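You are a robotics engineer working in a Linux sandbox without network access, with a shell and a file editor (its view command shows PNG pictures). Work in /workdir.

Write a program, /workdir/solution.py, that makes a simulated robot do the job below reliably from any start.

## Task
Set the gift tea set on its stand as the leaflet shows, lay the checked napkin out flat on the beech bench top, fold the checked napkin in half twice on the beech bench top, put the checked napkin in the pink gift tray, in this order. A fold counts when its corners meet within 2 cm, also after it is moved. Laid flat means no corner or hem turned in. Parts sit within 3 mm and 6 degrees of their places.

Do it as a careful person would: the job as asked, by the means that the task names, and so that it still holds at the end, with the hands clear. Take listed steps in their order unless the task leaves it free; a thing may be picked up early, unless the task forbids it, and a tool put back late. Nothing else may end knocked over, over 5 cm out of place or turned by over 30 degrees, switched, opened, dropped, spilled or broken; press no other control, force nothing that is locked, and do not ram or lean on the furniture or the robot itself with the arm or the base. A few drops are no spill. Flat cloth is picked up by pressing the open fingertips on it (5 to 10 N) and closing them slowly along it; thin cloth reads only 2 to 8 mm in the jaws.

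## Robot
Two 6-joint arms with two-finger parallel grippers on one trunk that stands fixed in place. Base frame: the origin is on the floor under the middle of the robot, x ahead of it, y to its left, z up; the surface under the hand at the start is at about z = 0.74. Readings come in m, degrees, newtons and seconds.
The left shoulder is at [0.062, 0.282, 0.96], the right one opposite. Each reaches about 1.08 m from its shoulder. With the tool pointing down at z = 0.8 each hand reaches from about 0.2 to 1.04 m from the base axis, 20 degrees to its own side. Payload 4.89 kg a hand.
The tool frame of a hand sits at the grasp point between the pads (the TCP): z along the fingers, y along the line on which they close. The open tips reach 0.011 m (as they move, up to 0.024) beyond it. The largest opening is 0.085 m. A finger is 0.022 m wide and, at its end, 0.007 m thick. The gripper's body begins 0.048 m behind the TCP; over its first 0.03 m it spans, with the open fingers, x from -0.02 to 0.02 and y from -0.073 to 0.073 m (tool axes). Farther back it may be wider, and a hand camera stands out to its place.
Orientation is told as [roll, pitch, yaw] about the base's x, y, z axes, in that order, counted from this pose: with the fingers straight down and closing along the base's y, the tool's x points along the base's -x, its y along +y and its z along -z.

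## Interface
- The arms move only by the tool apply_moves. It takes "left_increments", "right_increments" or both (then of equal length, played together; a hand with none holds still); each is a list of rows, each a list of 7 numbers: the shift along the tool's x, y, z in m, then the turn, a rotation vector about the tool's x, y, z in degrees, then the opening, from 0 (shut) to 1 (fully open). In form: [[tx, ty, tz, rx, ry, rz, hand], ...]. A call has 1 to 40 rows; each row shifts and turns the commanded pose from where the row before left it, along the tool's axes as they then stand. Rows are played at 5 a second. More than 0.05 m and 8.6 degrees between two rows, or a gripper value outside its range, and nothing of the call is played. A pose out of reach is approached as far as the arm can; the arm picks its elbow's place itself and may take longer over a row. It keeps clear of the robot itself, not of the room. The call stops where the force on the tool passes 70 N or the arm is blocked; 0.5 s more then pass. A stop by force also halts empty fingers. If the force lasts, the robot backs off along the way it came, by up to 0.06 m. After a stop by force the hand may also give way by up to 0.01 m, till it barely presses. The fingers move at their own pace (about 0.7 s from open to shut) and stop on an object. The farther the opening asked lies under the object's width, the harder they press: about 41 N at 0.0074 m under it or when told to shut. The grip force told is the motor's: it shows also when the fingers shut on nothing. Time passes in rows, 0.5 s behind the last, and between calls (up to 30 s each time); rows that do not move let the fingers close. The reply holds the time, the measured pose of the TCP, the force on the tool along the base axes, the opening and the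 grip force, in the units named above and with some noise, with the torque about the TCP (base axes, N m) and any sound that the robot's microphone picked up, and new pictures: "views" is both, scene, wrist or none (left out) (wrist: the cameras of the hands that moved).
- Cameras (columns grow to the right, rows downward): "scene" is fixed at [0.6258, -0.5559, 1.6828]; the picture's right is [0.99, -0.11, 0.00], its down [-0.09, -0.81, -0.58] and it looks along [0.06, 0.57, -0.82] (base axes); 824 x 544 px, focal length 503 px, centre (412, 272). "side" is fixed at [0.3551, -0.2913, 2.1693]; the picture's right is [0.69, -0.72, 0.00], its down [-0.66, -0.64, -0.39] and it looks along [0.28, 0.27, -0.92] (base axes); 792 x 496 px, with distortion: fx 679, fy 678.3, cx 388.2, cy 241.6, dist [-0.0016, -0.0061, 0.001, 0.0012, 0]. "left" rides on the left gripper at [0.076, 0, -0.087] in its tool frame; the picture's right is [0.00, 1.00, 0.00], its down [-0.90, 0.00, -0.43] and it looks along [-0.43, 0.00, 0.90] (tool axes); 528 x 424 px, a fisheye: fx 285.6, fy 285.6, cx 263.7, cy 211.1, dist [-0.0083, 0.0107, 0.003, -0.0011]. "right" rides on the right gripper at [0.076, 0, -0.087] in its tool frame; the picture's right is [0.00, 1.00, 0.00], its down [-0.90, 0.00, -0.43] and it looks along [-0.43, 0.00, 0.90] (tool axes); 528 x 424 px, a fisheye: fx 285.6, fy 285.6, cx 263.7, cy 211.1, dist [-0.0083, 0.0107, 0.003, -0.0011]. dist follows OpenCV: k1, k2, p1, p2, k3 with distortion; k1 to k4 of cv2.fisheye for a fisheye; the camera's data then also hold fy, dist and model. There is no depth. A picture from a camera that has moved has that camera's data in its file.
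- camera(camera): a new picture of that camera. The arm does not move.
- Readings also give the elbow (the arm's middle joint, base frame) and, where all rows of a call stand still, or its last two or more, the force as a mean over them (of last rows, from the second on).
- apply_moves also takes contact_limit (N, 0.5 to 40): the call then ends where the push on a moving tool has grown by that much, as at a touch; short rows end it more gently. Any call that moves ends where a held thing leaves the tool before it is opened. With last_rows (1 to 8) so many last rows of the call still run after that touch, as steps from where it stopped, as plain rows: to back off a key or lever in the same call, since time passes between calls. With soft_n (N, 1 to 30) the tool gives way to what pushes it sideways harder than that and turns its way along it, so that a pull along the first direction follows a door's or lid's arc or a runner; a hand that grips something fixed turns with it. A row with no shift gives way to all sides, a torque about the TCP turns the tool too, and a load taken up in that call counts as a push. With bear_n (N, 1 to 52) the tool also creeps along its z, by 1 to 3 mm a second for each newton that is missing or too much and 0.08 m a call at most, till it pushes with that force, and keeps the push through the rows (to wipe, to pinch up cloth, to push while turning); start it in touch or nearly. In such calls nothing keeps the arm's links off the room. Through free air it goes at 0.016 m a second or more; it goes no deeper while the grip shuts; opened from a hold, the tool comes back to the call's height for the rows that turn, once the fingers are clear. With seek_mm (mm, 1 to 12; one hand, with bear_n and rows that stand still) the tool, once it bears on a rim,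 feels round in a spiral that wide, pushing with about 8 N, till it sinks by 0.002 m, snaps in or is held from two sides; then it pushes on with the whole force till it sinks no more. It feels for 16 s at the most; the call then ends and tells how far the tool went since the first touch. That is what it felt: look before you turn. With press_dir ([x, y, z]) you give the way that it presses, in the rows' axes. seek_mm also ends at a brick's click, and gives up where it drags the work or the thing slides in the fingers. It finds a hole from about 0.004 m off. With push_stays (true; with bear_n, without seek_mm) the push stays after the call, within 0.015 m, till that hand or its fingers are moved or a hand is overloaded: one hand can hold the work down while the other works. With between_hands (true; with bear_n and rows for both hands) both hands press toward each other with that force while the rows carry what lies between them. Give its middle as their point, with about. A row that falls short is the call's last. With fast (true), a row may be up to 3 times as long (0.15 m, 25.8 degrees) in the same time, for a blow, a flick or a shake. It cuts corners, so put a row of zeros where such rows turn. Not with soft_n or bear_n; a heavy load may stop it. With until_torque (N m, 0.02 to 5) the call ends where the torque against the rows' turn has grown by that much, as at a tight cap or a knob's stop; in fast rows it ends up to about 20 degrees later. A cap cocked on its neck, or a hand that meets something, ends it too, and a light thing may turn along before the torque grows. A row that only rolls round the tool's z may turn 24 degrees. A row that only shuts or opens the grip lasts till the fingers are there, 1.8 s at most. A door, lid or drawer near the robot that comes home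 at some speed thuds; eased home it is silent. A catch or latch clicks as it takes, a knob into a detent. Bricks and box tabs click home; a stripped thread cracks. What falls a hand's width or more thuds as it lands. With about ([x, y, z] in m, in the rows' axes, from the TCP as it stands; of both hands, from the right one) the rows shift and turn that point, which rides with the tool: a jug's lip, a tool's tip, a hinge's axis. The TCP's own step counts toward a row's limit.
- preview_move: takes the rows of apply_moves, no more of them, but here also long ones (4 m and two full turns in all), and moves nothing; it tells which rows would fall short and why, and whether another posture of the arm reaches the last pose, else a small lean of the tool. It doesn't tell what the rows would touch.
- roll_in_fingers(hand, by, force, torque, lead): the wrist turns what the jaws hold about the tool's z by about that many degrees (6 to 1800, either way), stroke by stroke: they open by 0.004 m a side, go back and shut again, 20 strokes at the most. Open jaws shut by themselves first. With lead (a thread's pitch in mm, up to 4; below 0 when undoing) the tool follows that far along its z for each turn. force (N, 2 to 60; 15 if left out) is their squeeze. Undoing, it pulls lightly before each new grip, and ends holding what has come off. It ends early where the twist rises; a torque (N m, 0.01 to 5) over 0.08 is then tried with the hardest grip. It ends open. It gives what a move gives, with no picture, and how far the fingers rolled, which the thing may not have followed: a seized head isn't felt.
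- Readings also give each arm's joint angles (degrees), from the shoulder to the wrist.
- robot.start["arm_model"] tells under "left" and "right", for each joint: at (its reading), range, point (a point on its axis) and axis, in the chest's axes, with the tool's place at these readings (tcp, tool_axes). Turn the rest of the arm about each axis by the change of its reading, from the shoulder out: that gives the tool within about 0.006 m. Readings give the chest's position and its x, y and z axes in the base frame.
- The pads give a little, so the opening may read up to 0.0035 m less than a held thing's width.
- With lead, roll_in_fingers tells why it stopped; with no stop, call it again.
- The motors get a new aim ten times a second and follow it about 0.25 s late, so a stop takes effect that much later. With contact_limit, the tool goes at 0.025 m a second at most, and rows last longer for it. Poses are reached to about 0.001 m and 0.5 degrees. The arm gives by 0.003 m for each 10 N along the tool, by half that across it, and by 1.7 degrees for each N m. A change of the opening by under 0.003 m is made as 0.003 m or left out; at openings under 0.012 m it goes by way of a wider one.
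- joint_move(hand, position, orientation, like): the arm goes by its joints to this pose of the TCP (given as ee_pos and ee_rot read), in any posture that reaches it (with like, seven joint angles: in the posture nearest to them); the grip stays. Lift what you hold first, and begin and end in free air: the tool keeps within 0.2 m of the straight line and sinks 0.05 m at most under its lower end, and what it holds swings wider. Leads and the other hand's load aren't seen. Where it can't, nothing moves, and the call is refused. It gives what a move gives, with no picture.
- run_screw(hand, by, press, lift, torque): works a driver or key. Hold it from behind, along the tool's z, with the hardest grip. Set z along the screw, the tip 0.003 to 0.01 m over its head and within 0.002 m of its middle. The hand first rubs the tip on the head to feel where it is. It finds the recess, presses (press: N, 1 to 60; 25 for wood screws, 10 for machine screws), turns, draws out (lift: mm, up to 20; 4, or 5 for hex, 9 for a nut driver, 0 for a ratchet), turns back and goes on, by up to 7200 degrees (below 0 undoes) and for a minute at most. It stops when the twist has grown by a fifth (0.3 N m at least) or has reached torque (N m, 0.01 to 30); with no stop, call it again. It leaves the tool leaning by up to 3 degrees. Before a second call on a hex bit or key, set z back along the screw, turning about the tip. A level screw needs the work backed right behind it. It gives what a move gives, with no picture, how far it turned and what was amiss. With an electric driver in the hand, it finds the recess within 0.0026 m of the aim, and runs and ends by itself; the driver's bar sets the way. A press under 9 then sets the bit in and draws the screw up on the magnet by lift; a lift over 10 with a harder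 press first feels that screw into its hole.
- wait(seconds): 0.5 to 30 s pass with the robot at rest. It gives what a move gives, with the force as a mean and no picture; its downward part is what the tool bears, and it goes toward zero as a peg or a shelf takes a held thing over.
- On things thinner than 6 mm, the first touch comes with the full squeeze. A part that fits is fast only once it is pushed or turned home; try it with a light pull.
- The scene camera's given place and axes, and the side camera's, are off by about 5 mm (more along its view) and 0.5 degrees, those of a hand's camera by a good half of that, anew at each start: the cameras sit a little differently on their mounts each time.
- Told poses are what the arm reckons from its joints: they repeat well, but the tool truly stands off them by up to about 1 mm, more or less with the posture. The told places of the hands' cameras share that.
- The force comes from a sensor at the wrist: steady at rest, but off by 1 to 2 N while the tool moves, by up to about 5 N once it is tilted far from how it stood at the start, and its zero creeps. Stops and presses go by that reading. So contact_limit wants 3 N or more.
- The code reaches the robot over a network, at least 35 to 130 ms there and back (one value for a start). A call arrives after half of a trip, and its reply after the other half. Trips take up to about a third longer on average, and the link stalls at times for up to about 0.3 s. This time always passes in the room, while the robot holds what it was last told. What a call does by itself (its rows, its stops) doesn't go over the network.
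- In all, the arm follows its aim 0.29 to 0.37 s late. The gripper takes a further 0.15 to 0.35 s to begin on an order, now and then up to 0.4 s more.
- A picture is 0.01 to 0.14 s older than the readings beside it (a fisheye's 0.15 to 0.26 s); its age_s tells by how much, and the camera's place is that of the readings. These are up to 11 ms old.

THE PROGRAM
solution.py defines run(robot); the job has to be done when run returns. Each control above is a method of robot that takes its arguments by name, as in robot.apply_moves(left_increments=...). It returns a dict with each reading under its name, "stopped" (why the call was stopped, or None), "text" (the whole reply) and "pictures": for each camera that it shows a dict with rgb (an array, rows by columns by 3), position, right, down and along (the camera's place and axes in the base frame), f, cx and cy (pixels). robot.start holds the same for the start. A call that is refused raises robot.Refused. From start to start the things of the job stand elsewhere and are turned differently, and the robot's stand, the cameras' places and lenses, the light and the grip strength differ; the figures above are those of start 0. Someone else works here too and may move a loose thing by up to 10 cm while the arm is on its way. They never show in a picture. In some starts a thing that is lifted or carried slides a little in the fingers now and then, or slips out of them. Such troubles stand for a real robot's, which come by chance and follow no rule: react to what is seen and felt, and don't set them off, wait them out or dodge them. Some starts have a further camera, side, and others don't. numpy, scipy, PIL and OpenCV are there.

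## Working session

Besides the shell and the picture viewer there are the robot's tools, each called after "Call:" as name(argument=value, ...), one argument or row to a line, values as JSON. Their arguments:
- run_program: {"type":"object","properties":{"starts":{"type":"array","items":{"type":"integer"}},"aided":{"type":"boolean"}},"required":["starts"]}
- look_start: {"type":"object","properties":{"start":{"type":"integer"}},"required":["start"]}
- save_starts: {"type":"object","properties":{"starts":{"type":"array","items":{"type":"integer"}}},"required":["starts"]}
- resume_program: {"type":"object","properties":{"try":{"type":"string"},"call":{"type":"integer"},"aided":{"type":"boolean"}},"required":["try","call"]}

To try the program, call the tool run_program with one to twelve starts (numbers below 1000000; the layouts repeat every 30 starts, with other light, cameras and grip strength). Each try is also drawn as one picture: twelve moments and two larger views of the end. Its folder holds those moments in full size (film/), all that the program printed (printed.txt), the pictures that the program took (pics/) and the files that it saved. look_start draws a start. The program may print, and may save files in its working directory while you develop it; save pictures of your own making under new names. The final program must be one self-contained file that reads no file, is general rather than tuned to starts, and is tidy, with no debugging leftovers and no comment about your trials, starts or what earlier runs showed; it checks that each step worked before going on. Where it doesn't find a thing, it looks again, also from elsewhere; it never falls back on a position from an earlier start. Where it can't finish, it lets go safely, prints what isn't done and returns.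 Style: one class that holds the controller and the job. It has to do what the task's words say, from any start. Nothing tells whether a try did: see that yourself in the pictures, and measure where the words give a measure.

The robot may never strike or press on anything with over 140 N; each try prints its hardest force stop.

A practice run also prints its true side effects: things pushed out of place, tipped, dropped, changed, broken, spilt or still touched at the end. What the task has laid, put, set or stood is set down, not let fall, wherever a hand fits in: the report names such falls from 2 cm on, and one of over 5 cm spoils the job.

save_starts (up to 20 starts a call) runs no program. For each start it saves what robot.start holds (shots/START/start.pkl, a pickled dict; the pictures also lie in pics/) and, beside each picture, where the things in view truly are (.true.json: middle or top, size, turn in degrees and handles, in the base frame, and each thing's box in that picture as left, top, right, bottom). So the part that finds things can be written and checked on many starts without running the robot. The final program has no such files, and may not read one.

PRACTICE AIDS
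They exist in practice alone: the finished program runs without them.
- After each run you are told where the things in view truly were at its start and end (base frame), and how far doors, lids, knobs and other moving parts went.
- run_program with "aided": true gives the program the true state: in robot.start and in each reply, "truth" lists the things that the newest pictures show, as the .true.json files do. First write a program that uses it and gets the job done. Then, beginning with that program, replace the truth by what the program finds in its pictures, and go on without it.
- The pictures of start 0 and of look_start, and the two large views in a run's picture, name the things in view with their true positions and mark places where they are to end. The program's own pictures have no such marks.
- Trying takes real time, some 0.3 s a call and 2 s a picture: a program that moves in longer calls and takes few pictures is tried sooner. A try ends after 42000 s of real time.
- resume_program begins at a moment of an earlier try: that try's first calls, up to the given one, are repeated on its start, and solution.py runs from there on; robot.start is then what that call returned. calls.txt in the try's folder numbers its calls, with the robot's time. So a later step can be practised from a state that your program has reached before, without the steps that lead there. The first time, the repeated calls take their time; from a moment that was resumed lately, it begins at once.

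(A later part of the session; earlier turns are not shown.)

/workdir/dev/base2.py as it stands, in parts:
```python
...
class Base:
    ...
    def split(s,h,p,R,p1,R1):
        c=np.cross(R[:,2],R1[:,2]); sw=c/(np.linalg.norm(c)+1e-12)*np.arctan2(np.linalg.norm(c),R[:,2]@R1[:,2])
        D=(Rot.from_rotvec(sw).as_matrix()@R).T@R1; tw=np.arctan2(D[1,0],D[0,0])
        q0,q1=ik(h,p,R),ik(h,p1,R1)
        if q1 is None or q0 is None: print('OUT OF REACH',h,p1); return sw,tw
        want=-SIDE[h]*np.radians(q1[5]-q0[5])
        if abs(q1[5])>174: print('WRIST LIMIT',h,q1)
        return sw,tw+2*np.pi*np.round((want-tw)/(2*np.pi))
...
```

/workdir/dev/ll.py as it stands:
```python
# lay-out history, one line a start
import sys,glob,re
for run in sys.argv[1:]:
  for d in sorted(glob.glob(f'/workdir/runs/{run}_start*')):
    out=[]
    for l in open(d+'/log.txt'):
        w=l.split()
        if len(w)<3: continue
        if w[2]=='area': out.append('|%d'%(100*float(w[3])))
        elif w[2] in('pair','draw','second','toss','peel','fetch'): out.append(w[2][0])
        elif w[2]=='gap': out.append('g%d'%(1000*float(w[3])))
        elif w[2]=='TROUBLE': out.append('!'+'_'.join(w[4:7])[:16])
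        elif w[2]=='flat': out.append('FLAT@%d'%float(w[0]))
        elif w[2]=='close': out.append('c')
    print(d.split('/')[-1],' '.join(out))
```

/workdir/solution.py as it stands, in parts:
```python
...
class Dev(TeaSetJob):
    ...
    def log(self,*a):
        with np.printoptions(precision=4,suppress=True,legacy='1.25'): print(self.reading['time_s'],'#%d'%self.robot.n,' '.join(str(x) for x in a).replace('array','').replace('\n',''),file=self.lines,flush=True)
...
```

View /workdir/v/sc.png

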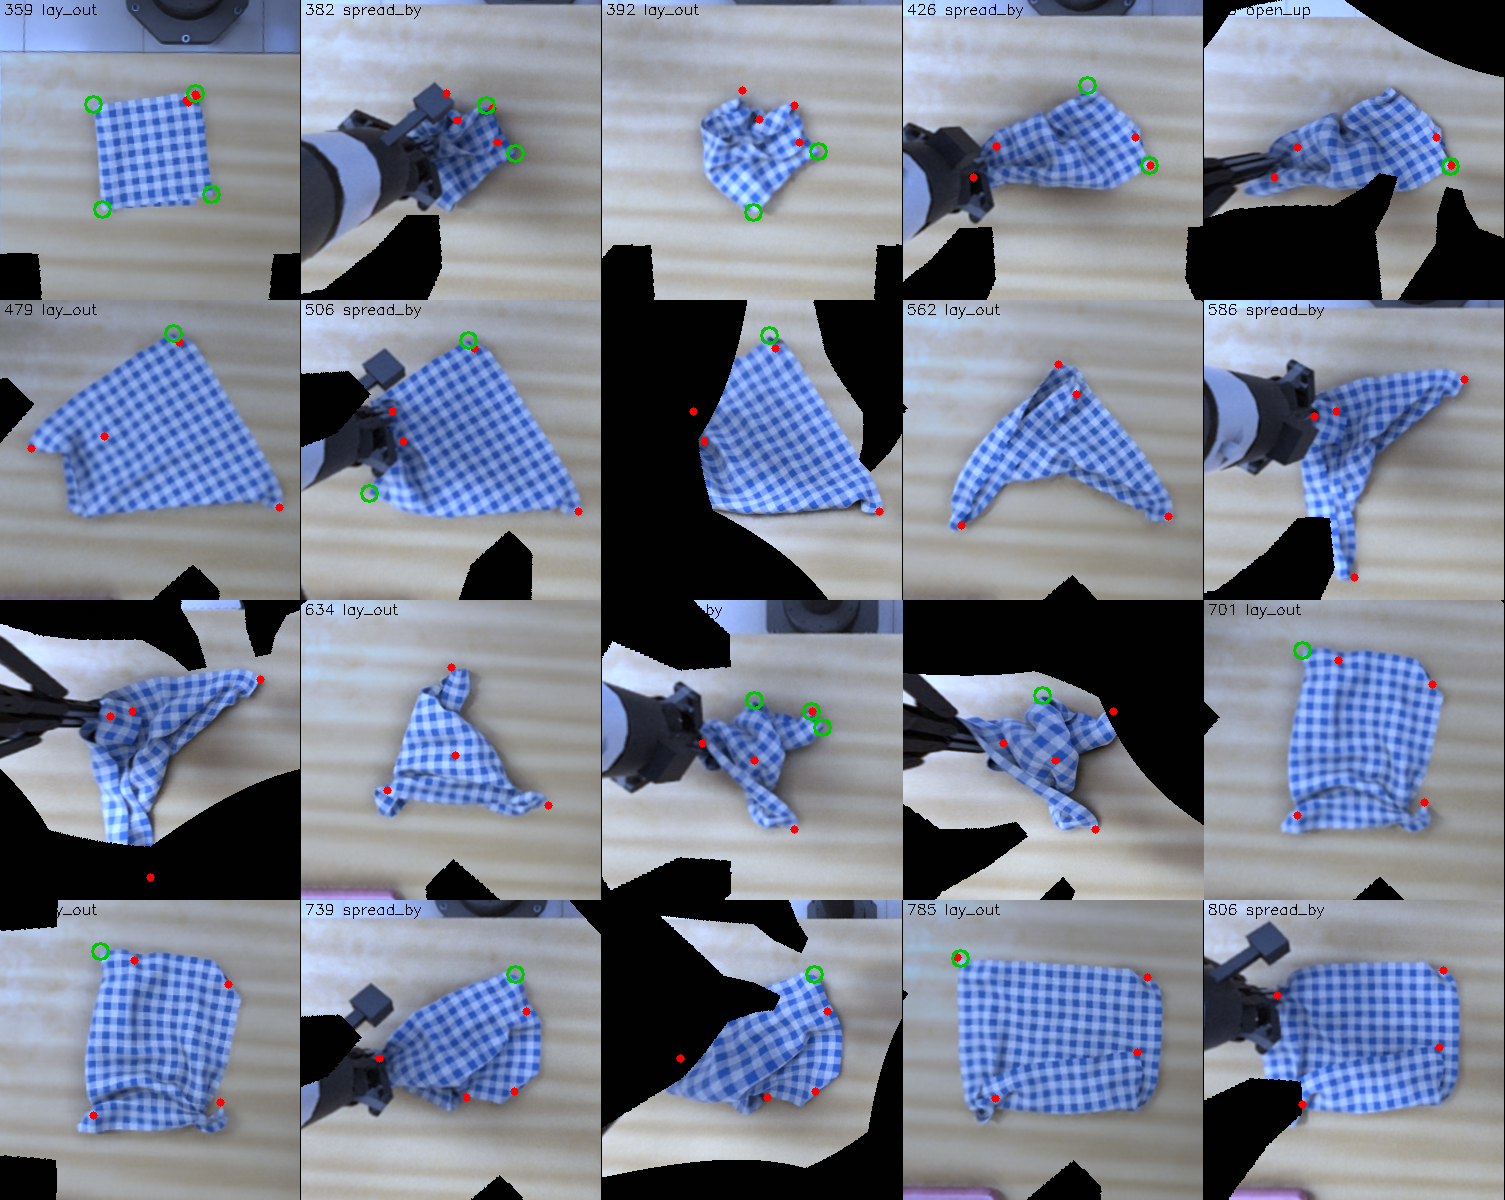

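```bash
cd /workdir && cat > dev/t_stall.py <<'E'
import glob,re,numpy as np,collections
R=[]
for d in sorted(glob.glob('/workdir/runs/0[5-7]*_start*')):
    try: L=open(d+'/log.txt').read().splitlines()
    except: continue
    src=open(d+'/solution.py').read()
    if 'stalled' not in src: continue
    best=0; st=0; cur=None; last=0
    for l in L:
        w=l.split()
        if len(w)<4: continue
        if w[2]=='area':
            a=float(w[3])
            if cur and cur['act']: cur['after']=a; R.append(cur)
            st=0 if a>best else st+1; best=max(best,1.1*a)
            cur=dict(run=d.split('/')[-1],a=a,st=st,same=abs(a-last)<0.1*a,act=None,rank=None); last=a
        elif w[2]=='flat': best=0; st=0; cur=None; last=0
        elif cur and w[2]=='pair': cur['act']='pair'; cur['rank']=float(w[3])
        elif cur and w[2]=='draw': cur['act']='draw'
        elif cur and w[2]=='second': cur['rank']=float(w[3])
print(len(R),sorted(set(r['run'][:3] for r in R)))
def show(n,S):
    if S: print(n,len(S),'before %.2f after %.2f  >0.67: %.2f >0.9: %.2f'%(np.mean([r['a'] for r in S]),np.mean([r['after'] for r in S]),np.mean([r['after']>0.67 for r in S]),np.mean([r['after']>0.9 for r in S])))
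C=[r for r in R if r['a']<0.667]
for act in('pair','draw'):
    for st in range(5): show('%s st%%4=%d'%(act,st),[r for r in C if r['act']==act and r['st']%4==st])
for lo,hi in((-9,-2),(-2,-1.3),(-1.3,-0.7),(-0.7,0),(0,9)): show('draw rank %s..%s'%(lo,hi),[r for r in C if r['act']=='draw' and r['rank'] is not None and lo<r['rank']<=hi])
show('draw none',[r for r in C if r['act']=='draw' and r['rank'] is None])
for lo,hi in((-9,0.4),(0.4,0.8),(0.8,1.3),(1.3,9)): show('pair rank %s..%s'%(lo,hi),[r for r in C if r['act']=='pair' and lo<r['rank']<=hi])
O=[r for r in R if r['a']>=0.667]
for lo,hi in((-9,-0.3),(-0.3,0.4),(0.4,1),(1,9)): show('open pair rank %s..%s'%(lo,hi),[r for r in O if r['act']=='pair' and lo<r['rank']<=hi])
show('open draw',[r for r in O if r['act']=='draw'])
E
python3 dev/t_stall.py; python3 dev/ll.py 067 068 073 | cut -c1-230
```

```text
561 ['052', '053', '061', '067', '068', '073']
pair st%4=0 42 before 0.51 after 0.75  >0.67: 0.57 >0.9: 0.50
pair st%4=1 5 before 0.48 after 0.60  >0.67: 0.20 >0.9: 0.20
draw st%4=0 173 before 0.28 after 0.47  >0.67: 0.29 >0.9: 0.20
draw st%4=1 97 before 0.25 after 0.30  >0.67: 0.08 >0.9: 0.03
draw st%4=2 81 before 0.23 after 0.29  >0.67: 0.07 >0.9: 0.04
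draw st%4=3 77 before 0.22 after 0.23  >0.67: 0.04 >0.9: 0.01
draw rank -9..-2 17 before 0.36 after 0.42  >0.67: 0.06 >0.9: 0.06
draw rank -2..-1.3 48 before 0.32 after 0.42  >0.67: 0.12 >0.9: 0.06
draw rank -1.3..-0.7 80 before 0.34 after 0.60  >0.67: 0.36 >0.9: 0.23
draw rank -0.7..0 60 before 0.33 after 0.66  >0.67: 0.52 >0.9: 0.32
draw rank 0..9 6 before 0.39 after 0.51  >0.67: 0.17 >0.9: 0.17
draw none 217 before 0.17 after 0.16  >0.67: 0.00 >0.9: 0.00
pair rank 0.4..0.8 15 before 0.49 after 0.81  >0.67: 0.73 >0.9: 0.60
pair rank 0.8..1.3 25 before 0.50 after 0.66  >0.67: 0.36 >0.9: 0.32
pair rank 1.3..9 7 before 0.56 after 0.86  >0.67: 0.71 >0.9: 0.71
open pair rank -9..-0.3 5 before 0.87 after 0.88  >0.67: 1.00 >0.9: 0.60
open pair rank -0.3..0.4 16 before 0.82 after 0.85  >0.67: 0.88 >0.9: 0.62
open pair rank 0.4..1 18 before 0.86 after 0.86  >0.67: 0.89 >0.9: 0.78
open pair rank 1..9 46 before 0.89 after 0.93  >0.67: 0.98 >0.9: 0.91
open draw 1 before 0.78 after 0.85  >0.67: 1.00 >0.9: 0.00
067_start0 |33 d s g262 |94 |94 |94 |94 p g254 |95 |95 FLAT@257 !3_the_napkin's !3_the_napkin's |18 d s g220 |35 d s g270 |35 d s g270 |39 d s g270 |42 d s g270 |43 d s g224 |69 p g217 |70 p g225 |77 d s g254 |84 p g254 |95 |96 FL
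067_start12 |28 d !pinch_came_up |30 d s g270 |35 d !pinch_came_up |35 d !pinch_came_up |34 d s g229 |57 d s g196 |84 p g270 |95 |95 FLAT@364
067_start13 |28 d !pinch_came_up |29 d s !pinch_came_up |44 d s g246 |83 p g262 |96 |96 FLAT@283 !3_the_napkin's !3_the_napkin's |17 d s g270 |39 d !second_corner_is |29 d s g195 |41 d s g249 |53 p g248 |55 d s g270 |45 d s g262 |
067_start15 |34 d s g179 |65 p !pinch_came_up |66 p g206 |84 p g254 |96 |96 FLAT@265
067_start2 |29 d !second_corner_is |21 d s g270 |47 d !second_corner_is |24 d s g261 |82 p g246 |95 |96 |96 FLAT@368 !2_the_napkin's !2_the_napkin's |51 p g262 |52 d s g192 |27 d !second_corner_is |19 d s g202 |27 d s g208 |43 d s
067_start21 |29 d s g261 |94 |94 |95 |95 p g262 |95 |95 |95 FLAT@303
067_start22 |25 d s g260 |94 |94 |94 |94 p g270 |94 |94 FLAT@274
067_start24 |27 d s g247 |93 |93 p g262 |94 |95 FLAT@245
067_start28 |27 d s g269 |96 |96 FLAT@168
067_start5 |31 d s g269 |93 p g254 |94 |94 FLAT@222 !3_the_napkin's !3_the_napkin's |17 d s g266 |38 p g270 |48 d s g236 |84 p g262 |94 |94 FLAT@665
067_start7 |26 d s g270 |61 p g254 |94 |95 FLAT@200
067_start8 |22 d s g254 |92 p !pinch_came_up |92 p g246 |93 p g246 |94 |96 FLAT@276
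068_start1 |35 d s !move_was_stopped |28 d s g270 |47 d s g221 |42 d s g270 |27 d !second_corner_is |23 d s g232 |44 d s g246 |86 p g246 |95 |95 c FLAT@622
068_start11 |30 d !pinch_came_up |32 d s g270 |33 d !second_corner_is |27 d s g208 |42 d !move_was_stopped |43 d s g193 |44 d !second_corner_is |28 d s g270 |42 d s g238 |56 d s g209 |91 |93 c |93 c FLAT@665 !1_a_pinch |92 p g238 
068_start14 |31 d !pinch_came_up |31 d s g266 |96 |96 c FLAT@189 !1_the_right |49 p g262 |48 p g262 |51 d s g270 |34 d s g270 |39 d !second_corner_is |22 d s g270 |31 d !second_corner_is |28 d s g270 |74 p g262 |95 |96 c |96 c FLA
068_start16 |27 d s !pinch_came_up |38 p g258 |95 |95 c FLAT@191 !1_the_right |49 p g262 |49 d s g254 |47 d s g270 |96 |97 c FLAT@478 !2_the_napkin's !2_the_napkin's |43 p g262 |50 p g262 |95 |96 c |96 c FLAT@794 !1_the_right |48 
068_start19 |26 d s g262 |93 |94 c |94 c |94 c |94 c p g262 |96 |96 c FLAT@381
068_start20 |29 d s g263 |95 |94 c |95 c p g262 |95 |96 c FLAT@303
068_start25 |28 d s g270 |39 p g230 |92 p g262 |94 |96 c |96 c FLAT@322
068_start27 |28 d s g264 |46 p g246 |95 |95 c |95 c FLAT@262 !3_a_move !3_the_napkin's |3 d !napkin_is_not |16 d !napkin_is_not |12 d !napkin_is_not |33 d s g169 |10 d !napkin_is_not |12 d !napkin_is_not |24 d !napkin_is_not |18 d
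068_start3 |26 d s g233 |80 p !move_was_stopped |85 p g254 |94 |96 c FLAT@237
068_start4 |30 d s g243 |71 p g238 |94 |96 c |96 c FLAT@243
068_start6 |31 d s g270 |50 d s !pinch_came_up |40 d s g270 |42 d s g240 |86 p g235 |86 p g254 |86 p !left_hand_fell |35 d s g270 |47 d s g270 |52 d !napkin_is_not |51 d s g253 |72 p g270 |74 p g254 |89 p !move_was_stopped |32 d s
068_start9 |28 d s g262 |95 |95 c |95 c |95 c FLAT@221
073_start32 |29 d s g238 |82 p g254 |95 c FLAT@215
073_start36 |30 d !pinch_came_up |34 d s g262 |92 p !pinch_came_up |92 c c p g254 |93 c !left_hand_fell |95 c c FLAT@475
073_start37 |26 d s g224 |77 p g254 |95 c FLAT@208 !2_Trouble("the_n !2_Trouble("the_n |26 d !second_corner_is |19 d s g271 |63 d s g270 |37 d s g212 |26 d s g163 |52 d !napkin_is_not |52 d s g222 |64 d s g270 |41 d s g270 |40 d s
073_start38 |22 d s g267 |33 d s g224 |34 d !pinch_came_up |34 d s g270 |40 p g224 |83 p g217 |84 p g270 |84 p g262 |94 c c FLAT@563 !1_Trouble("the_n |48 p g270 |47 p g270 |48 d !second_corner_is |33 d !second_corner_is |18 d !se
073_start39 |28 d s g262 |95 c c p g262 |95 c c FLAT@299
073_start42 |28 d s g254 |94 c c p g270 |96 c FLAT@290 !1_Trouble("the_n |50 p g262 |48 d !second_corner_is |35 d s g262 |63 p g270 |93 c c c FLAT@691 !3_Trouble('the_n
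073_start44 |30 d s g270 |62 p g270 |94 c FLAT@236 !1_Trouble("the_n |49 p g262 |50 d s g270 |34 d !second_corner_is |33 d s g240 |27 d s g266 |41 d !pinch_came_up |40 d s g246 |45 d s g244 |93 c c p g262 |94 c c c c p g254 |96 c 
073_start46 |27 d s !pinch_came_up |37 p g241 |95 c FLAT@183
073_start52 |25 d s g270 |57 p g254 |95 c FLAT@225
073_start53 |27 d s g213 |50 p g211 |87 p g262 |95 c FLAT@252
073_start57 |28 d s g262 |92 c c p g262 |93 c FLAT@313
073_start58 |27 d s g206 |75 p g254 |96 c FLAT@206
```

```bash
cd /workdir && for s in 32 36 38 39 42 46 52 53 57 58; do echo "== $s"; grep -E " depth |TROUBLE step 3|edge grip" runs/073_start$s/log.txt | cut -c1-110 | awk '{ if($3=="depth") printf "%s d=%.4f L=%.4f %s %s %s| ",$1,$4,$5,$6,$7,$8; else printf "%s %s %s\n",$3,$4,$5}'; done; grep -E "NAP slid|folded" runs/073_start42/log.txt | awk '$1>815' | cut -c1-150 | head -24
```

```text
== 32
291.8 d=-0.2312 L=0.2940 [-0.0191 0.9998 0.| 313.8 d=0.0142 L=0.2940 [-0.0062 1. 0.| edge grip 0.002
352.8 d=-0.1322 L=0.1506 [-0.0166 0.9999 0.| 368.6 d=0.0222 L=0.1506 [0.0144 0.9999 0.| 400.2 d=0.0221 L=0.1506 [0.0062 1. 0.| edge grip 0.0033
== 36
553.6 d=-0.2036 L=0.2949 [0.0289 0.9996 0.| 575.8 d=0.0158 L=0.2949 [ 0.0102 0.9999| edge grip 0.0023
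615.8 d=-0.1442 L=0.1505 [-0.0345 0.9994 -0.| 632.3 d=0.0221 L=0.1505 [0.0714 0.9974 0.| 665.7 d=0.0214 L=0.1505 [ 0.0785 0.9969| edge grip 0.0036
== 38
1218.3 d=-0.2105 L=0.2990 [-0.0549 0.9985 0.| 1240.1 d=0.0170 L=0.2990 [-0.0106 0.9999 0.| edge grip 0.002
1279.0 d=-0.1336 L=0.1517 [-0.0343 0.9994 0.| 1294.6 d=0.0230 L=0.1517 [ 0.0107 0.9999| 1326.8 d=0.0220 L=0.1517 [ 0.0124 0.9999| edge grip 0.0033
== 39
366.9 d=-0.2000 L=0.2987 [-0.0017 1. 0.| 389.4 d=0.0161 L=0.2987 [0.003 1. 0.| edge grip 0.002
428.1 d=-0.1334 L=0.1475 [-0.0071 1. 0.| 443.5 d=0.0213 L=0.1475 [0.022 0.9998 0.| 475.0 d=0.0233 L=0.1475 [0.0191 0.9998 0.| edge grip 0.0028
== 42
762.2 d=-0.1139 L=0.2942 [-0.023 0.9997 0.| 783.6 d=0.0146 L=0.2942 [0.0104 0.9999 0.| edge grip 0.002
822.6 d=-0.1389 L=0.1447 [-0.0088 1. 0.| 838.1 d=0.0191 L=0.1447 [0.0264 0.9997 0.| 871.0 d=0.0163 L=0.1447 [0.0314 0.9995 0.| 883.3 d=0.0298 L=0.1447 [-0.0275 0.9996 0.| 895.3 d=0.0298 L=0.1447 [-0.0212 0.9998 0.| 907.5 d=0.0301 L=0.1447 [-0.0191 0.9998 -0.| TROUBLE step 3
919.5 d=0.0250 L=0.1447 [-0.0014 1. 0.| 925.6 d=0.0282 L=0.1447 [-0.0046 1. 0.| 938.6 d=0.0222 L=0.1447 [-0.0191 0.9998 0.| edge grip 0.0029
== 46
252.7 d=-0.2521 L=0.2965 [-0.0071 1. 0.| 279.2 d=0.0150 L=0.2965 [-0.0065 1. 0.| edge grip 0.0019
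317.6 d=-0.1363 L=0.1464 [-0.0091 1. 0.| 333.0 d=0.0215 L=0.1464 [-0.0017 1. 0.| 367.1 d=0.0209 L=0.1464 [0.0125 0.9999 0.| edge grip 0.0032
== 52
304.7 d=-0.2361 L=0.2972 [0.0373 0.9993 0.| 328.7 d=0.0153 L=0.2972 [-0.0028 1. 0.| edge grip 0.0023
368.4 d=-0.1344 L=0.1489 [-0.003 1. 0.| 384.8 d=0.0227 L=0.1489 [0.021 0.9998 0.| 418.3 d=0.0227 L=0.1489 [0.0169 0.9999 0.| edge grip 0.0027
== 53
328.3 d=-0.2633 L=0.2956 [ 0.0153 0.9999| 351.8 d=0.0162 L=0.2956 [-0.0077 1. 0.| edge grip 0.0021
389.9 d=-0.1359 L=0.1474 [-0.0044 1. 0.| 405.3 d=0.0224 L=0.1474 [0.006 1. 0.| 437.0 d=0.0219 L=0.1474 [-0.0063 1. 0.| edge grip 0.0032
== 57
384.9 d=-0.1643 L=0.2961 [-0.0164 0.9999 0.| 407.8 d=0.0149 L=0.2961 [ 0.0145 0.9999| edge grip 0.002
447.8 d=-0.1346 L=0.1484 [-0.0321 0.9995 0.| 464.3 d=0.0229 L=0.1484 [0.0152 0.9999 0.| 497.7 d=0.0223 L=0.1484 [0.0226 0.9997 0.| edge grip 0.0036
== 58
282.1 d=-0.2599 L=0.2956 [-0.0258 0.9997 -0.| 305.8 d=0.0157 L=0.2956 [-0.0026 1. 0.| edge grip 0.0025
343.7 d=-0.1301 L=0.1485 [-0.0051 1. 0.| 359.1 d=0.0232 L=0.1485 [0.0213 0.9998 0.| 389.6 d=0.0226 L=0.1485 [0.0176 0.9998 0.| edge grip 0.0032
820.7 #379 shot 73 right look/see_napkin/see_folded ([[513, -221, 2], [511, -215, 2], [515, -214, 5], [514, -219, 1]], 0.25)
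820.7 #379 folded (([0.1492, 0.1454, 0.1402, 0.1481]), ([0.0033, 0.004 , 0.0068, 0.003 ]), ([0.001, 0.001, 0.001, 0.001]))
822.6 #381 shot 74 right look/see_napkin/see_folded ([[513, -221, 2], [511, -215, 2], [515, -214, 5], [514, -219, 1]], 0.25)
822.6 #381 folded (([0.1499, 0.1446, 0.1388, 0.1491]), ([0.0035, 0.0037, 0.006 , 0.0032]), ([0.0013, 0.0013, 0.0013, 0.0013]))
822.6 #382 NAP slid [[513, -221, 2], [511, -215, 2], [515, -214, 5], [514, -219, 1]] [2, 5, 5, 6, 6, 8] 0.25
838.1 #388 shot 75 right look/see_napkin/see_folded ([[473, -380, 2], [470, -375, 2], [475, -374, 5], [474, -379, 1]], 0.25)
838.1 #388 folded (([0.1092, 0.1452, 0.1106, 0.1474]), ([0.0003, 0.0048, 0.0053, 0.0028]), ([0.0013, 0.0013, 0.0013, 0.0013]))
838.1 #389 NAP slid [[473, -380, 2], [470, -375, 2], [475, -374, 5], [474, -379, 1]] [2, 6, 6, 6, 6, 7] 0.25
871.0 #402 shot 78 right look/see_napkin/see_folded ([[473, -380, 2], [470, -375, 2], [475, -374, 5], [474, -379, 1]], 0.25)
871.0 #402 folded (([0.1129, 0.146 , 0.1137, 0.1475]), ([0.0002, 0.0061, 0.0058, 0.0009]), ([0.001, 0.001, 0.001, 0.001]))
871.0 #403 NAP slid [[473, -380, 2], [470, -375, 2], [475, -374, 5], [474, -379, 1]] [2, 6, 6, 6, 6, 7] 0.25
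883.3 #409 shot 79 right look/see_napkin/see_folded ([[469, -394, 2], [466, -390, 2], [471, -390, 5], [470, -393, 1]], 0.23)
883.3 #409 folded (([0.1028, 0.1467, 0.0965, 0.1471]), ([0.0002, 0.0054, 0.0059, 0.0013]), ([0.0011, 0.0011, 0.0011, 0.0011]))
883.3 #410 NAP slid [[469, -394, 2], [466, -390, 2], [471, -390, 5], [470, -393, 1]] [2, 5, 5, 5, 5, 6] 0.23
895.3 #416 shot 80 right look/see_napkin/see_folded ([[471, -394, 2], [467, -389, 2], [472, -391, 5], [471, -392, 1]], 0.23)
895.3 #416 folded (([0.1028, 0.1471, 0.0965, 0.1472]), ([0.0004, 0.006 , 0.0061, 0.0015]), ([0.0012, 0.0012, 0.0012, 0.0012]))
895.3 #417 NAP slid [[471, -394, 2], [467, -389, 2], [472, -391, 5], [471, -392, 1]] [2, 4, 4, 5, 6, 6] 0.23
907.5 #423 shot 81 right look/see_napkin/see_folded ([[471, -394, 2], [468, -389, 2], [472, -391, 5], [472, -392, 1]], 0.23)
907.5 #423 folded (([0.1029, 0.1471, 0.0959, 0.1469]), ([0.0003, 0.0064, 0.0055, 0.001 ]), ([0.0012, 0.0012, 0.0012, 0.0012]))
907.5 #424 NAP slid [[471, -394, 2], [468, -389, 2], [472, -391, 5], [472, -392, 1]] [2, 4, 4, 5, 5, 6] 0.23
919.5 #430 shot 82 right look/see_napkin/see_folded ([[471, -388, 2], [468, -383, 2], [473, -385, 5], [472, -386, 1]], 0.25)
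919.5 #430 folded (([0.106 , 0.1464, 0.1026, 0.1479]), ([0.0004, 0.0057, 0.0061, 0.0007]), ([0.0014, 0.0014, 0.0014, 0.0014]))
919.5 #431 NAP slid [[471, -388, 2], [468, -383, 2], [473, -385, 5], [472, -386, 1]] [2, 4, 5, 5, 6, 6] 0.25
925.6 #435 shot 84 right look/see_napkin/see_folded ([[471, -388, 2], [468, -383, 2], [473, -385, 5], [472, -386, 1]], 0.25)
```

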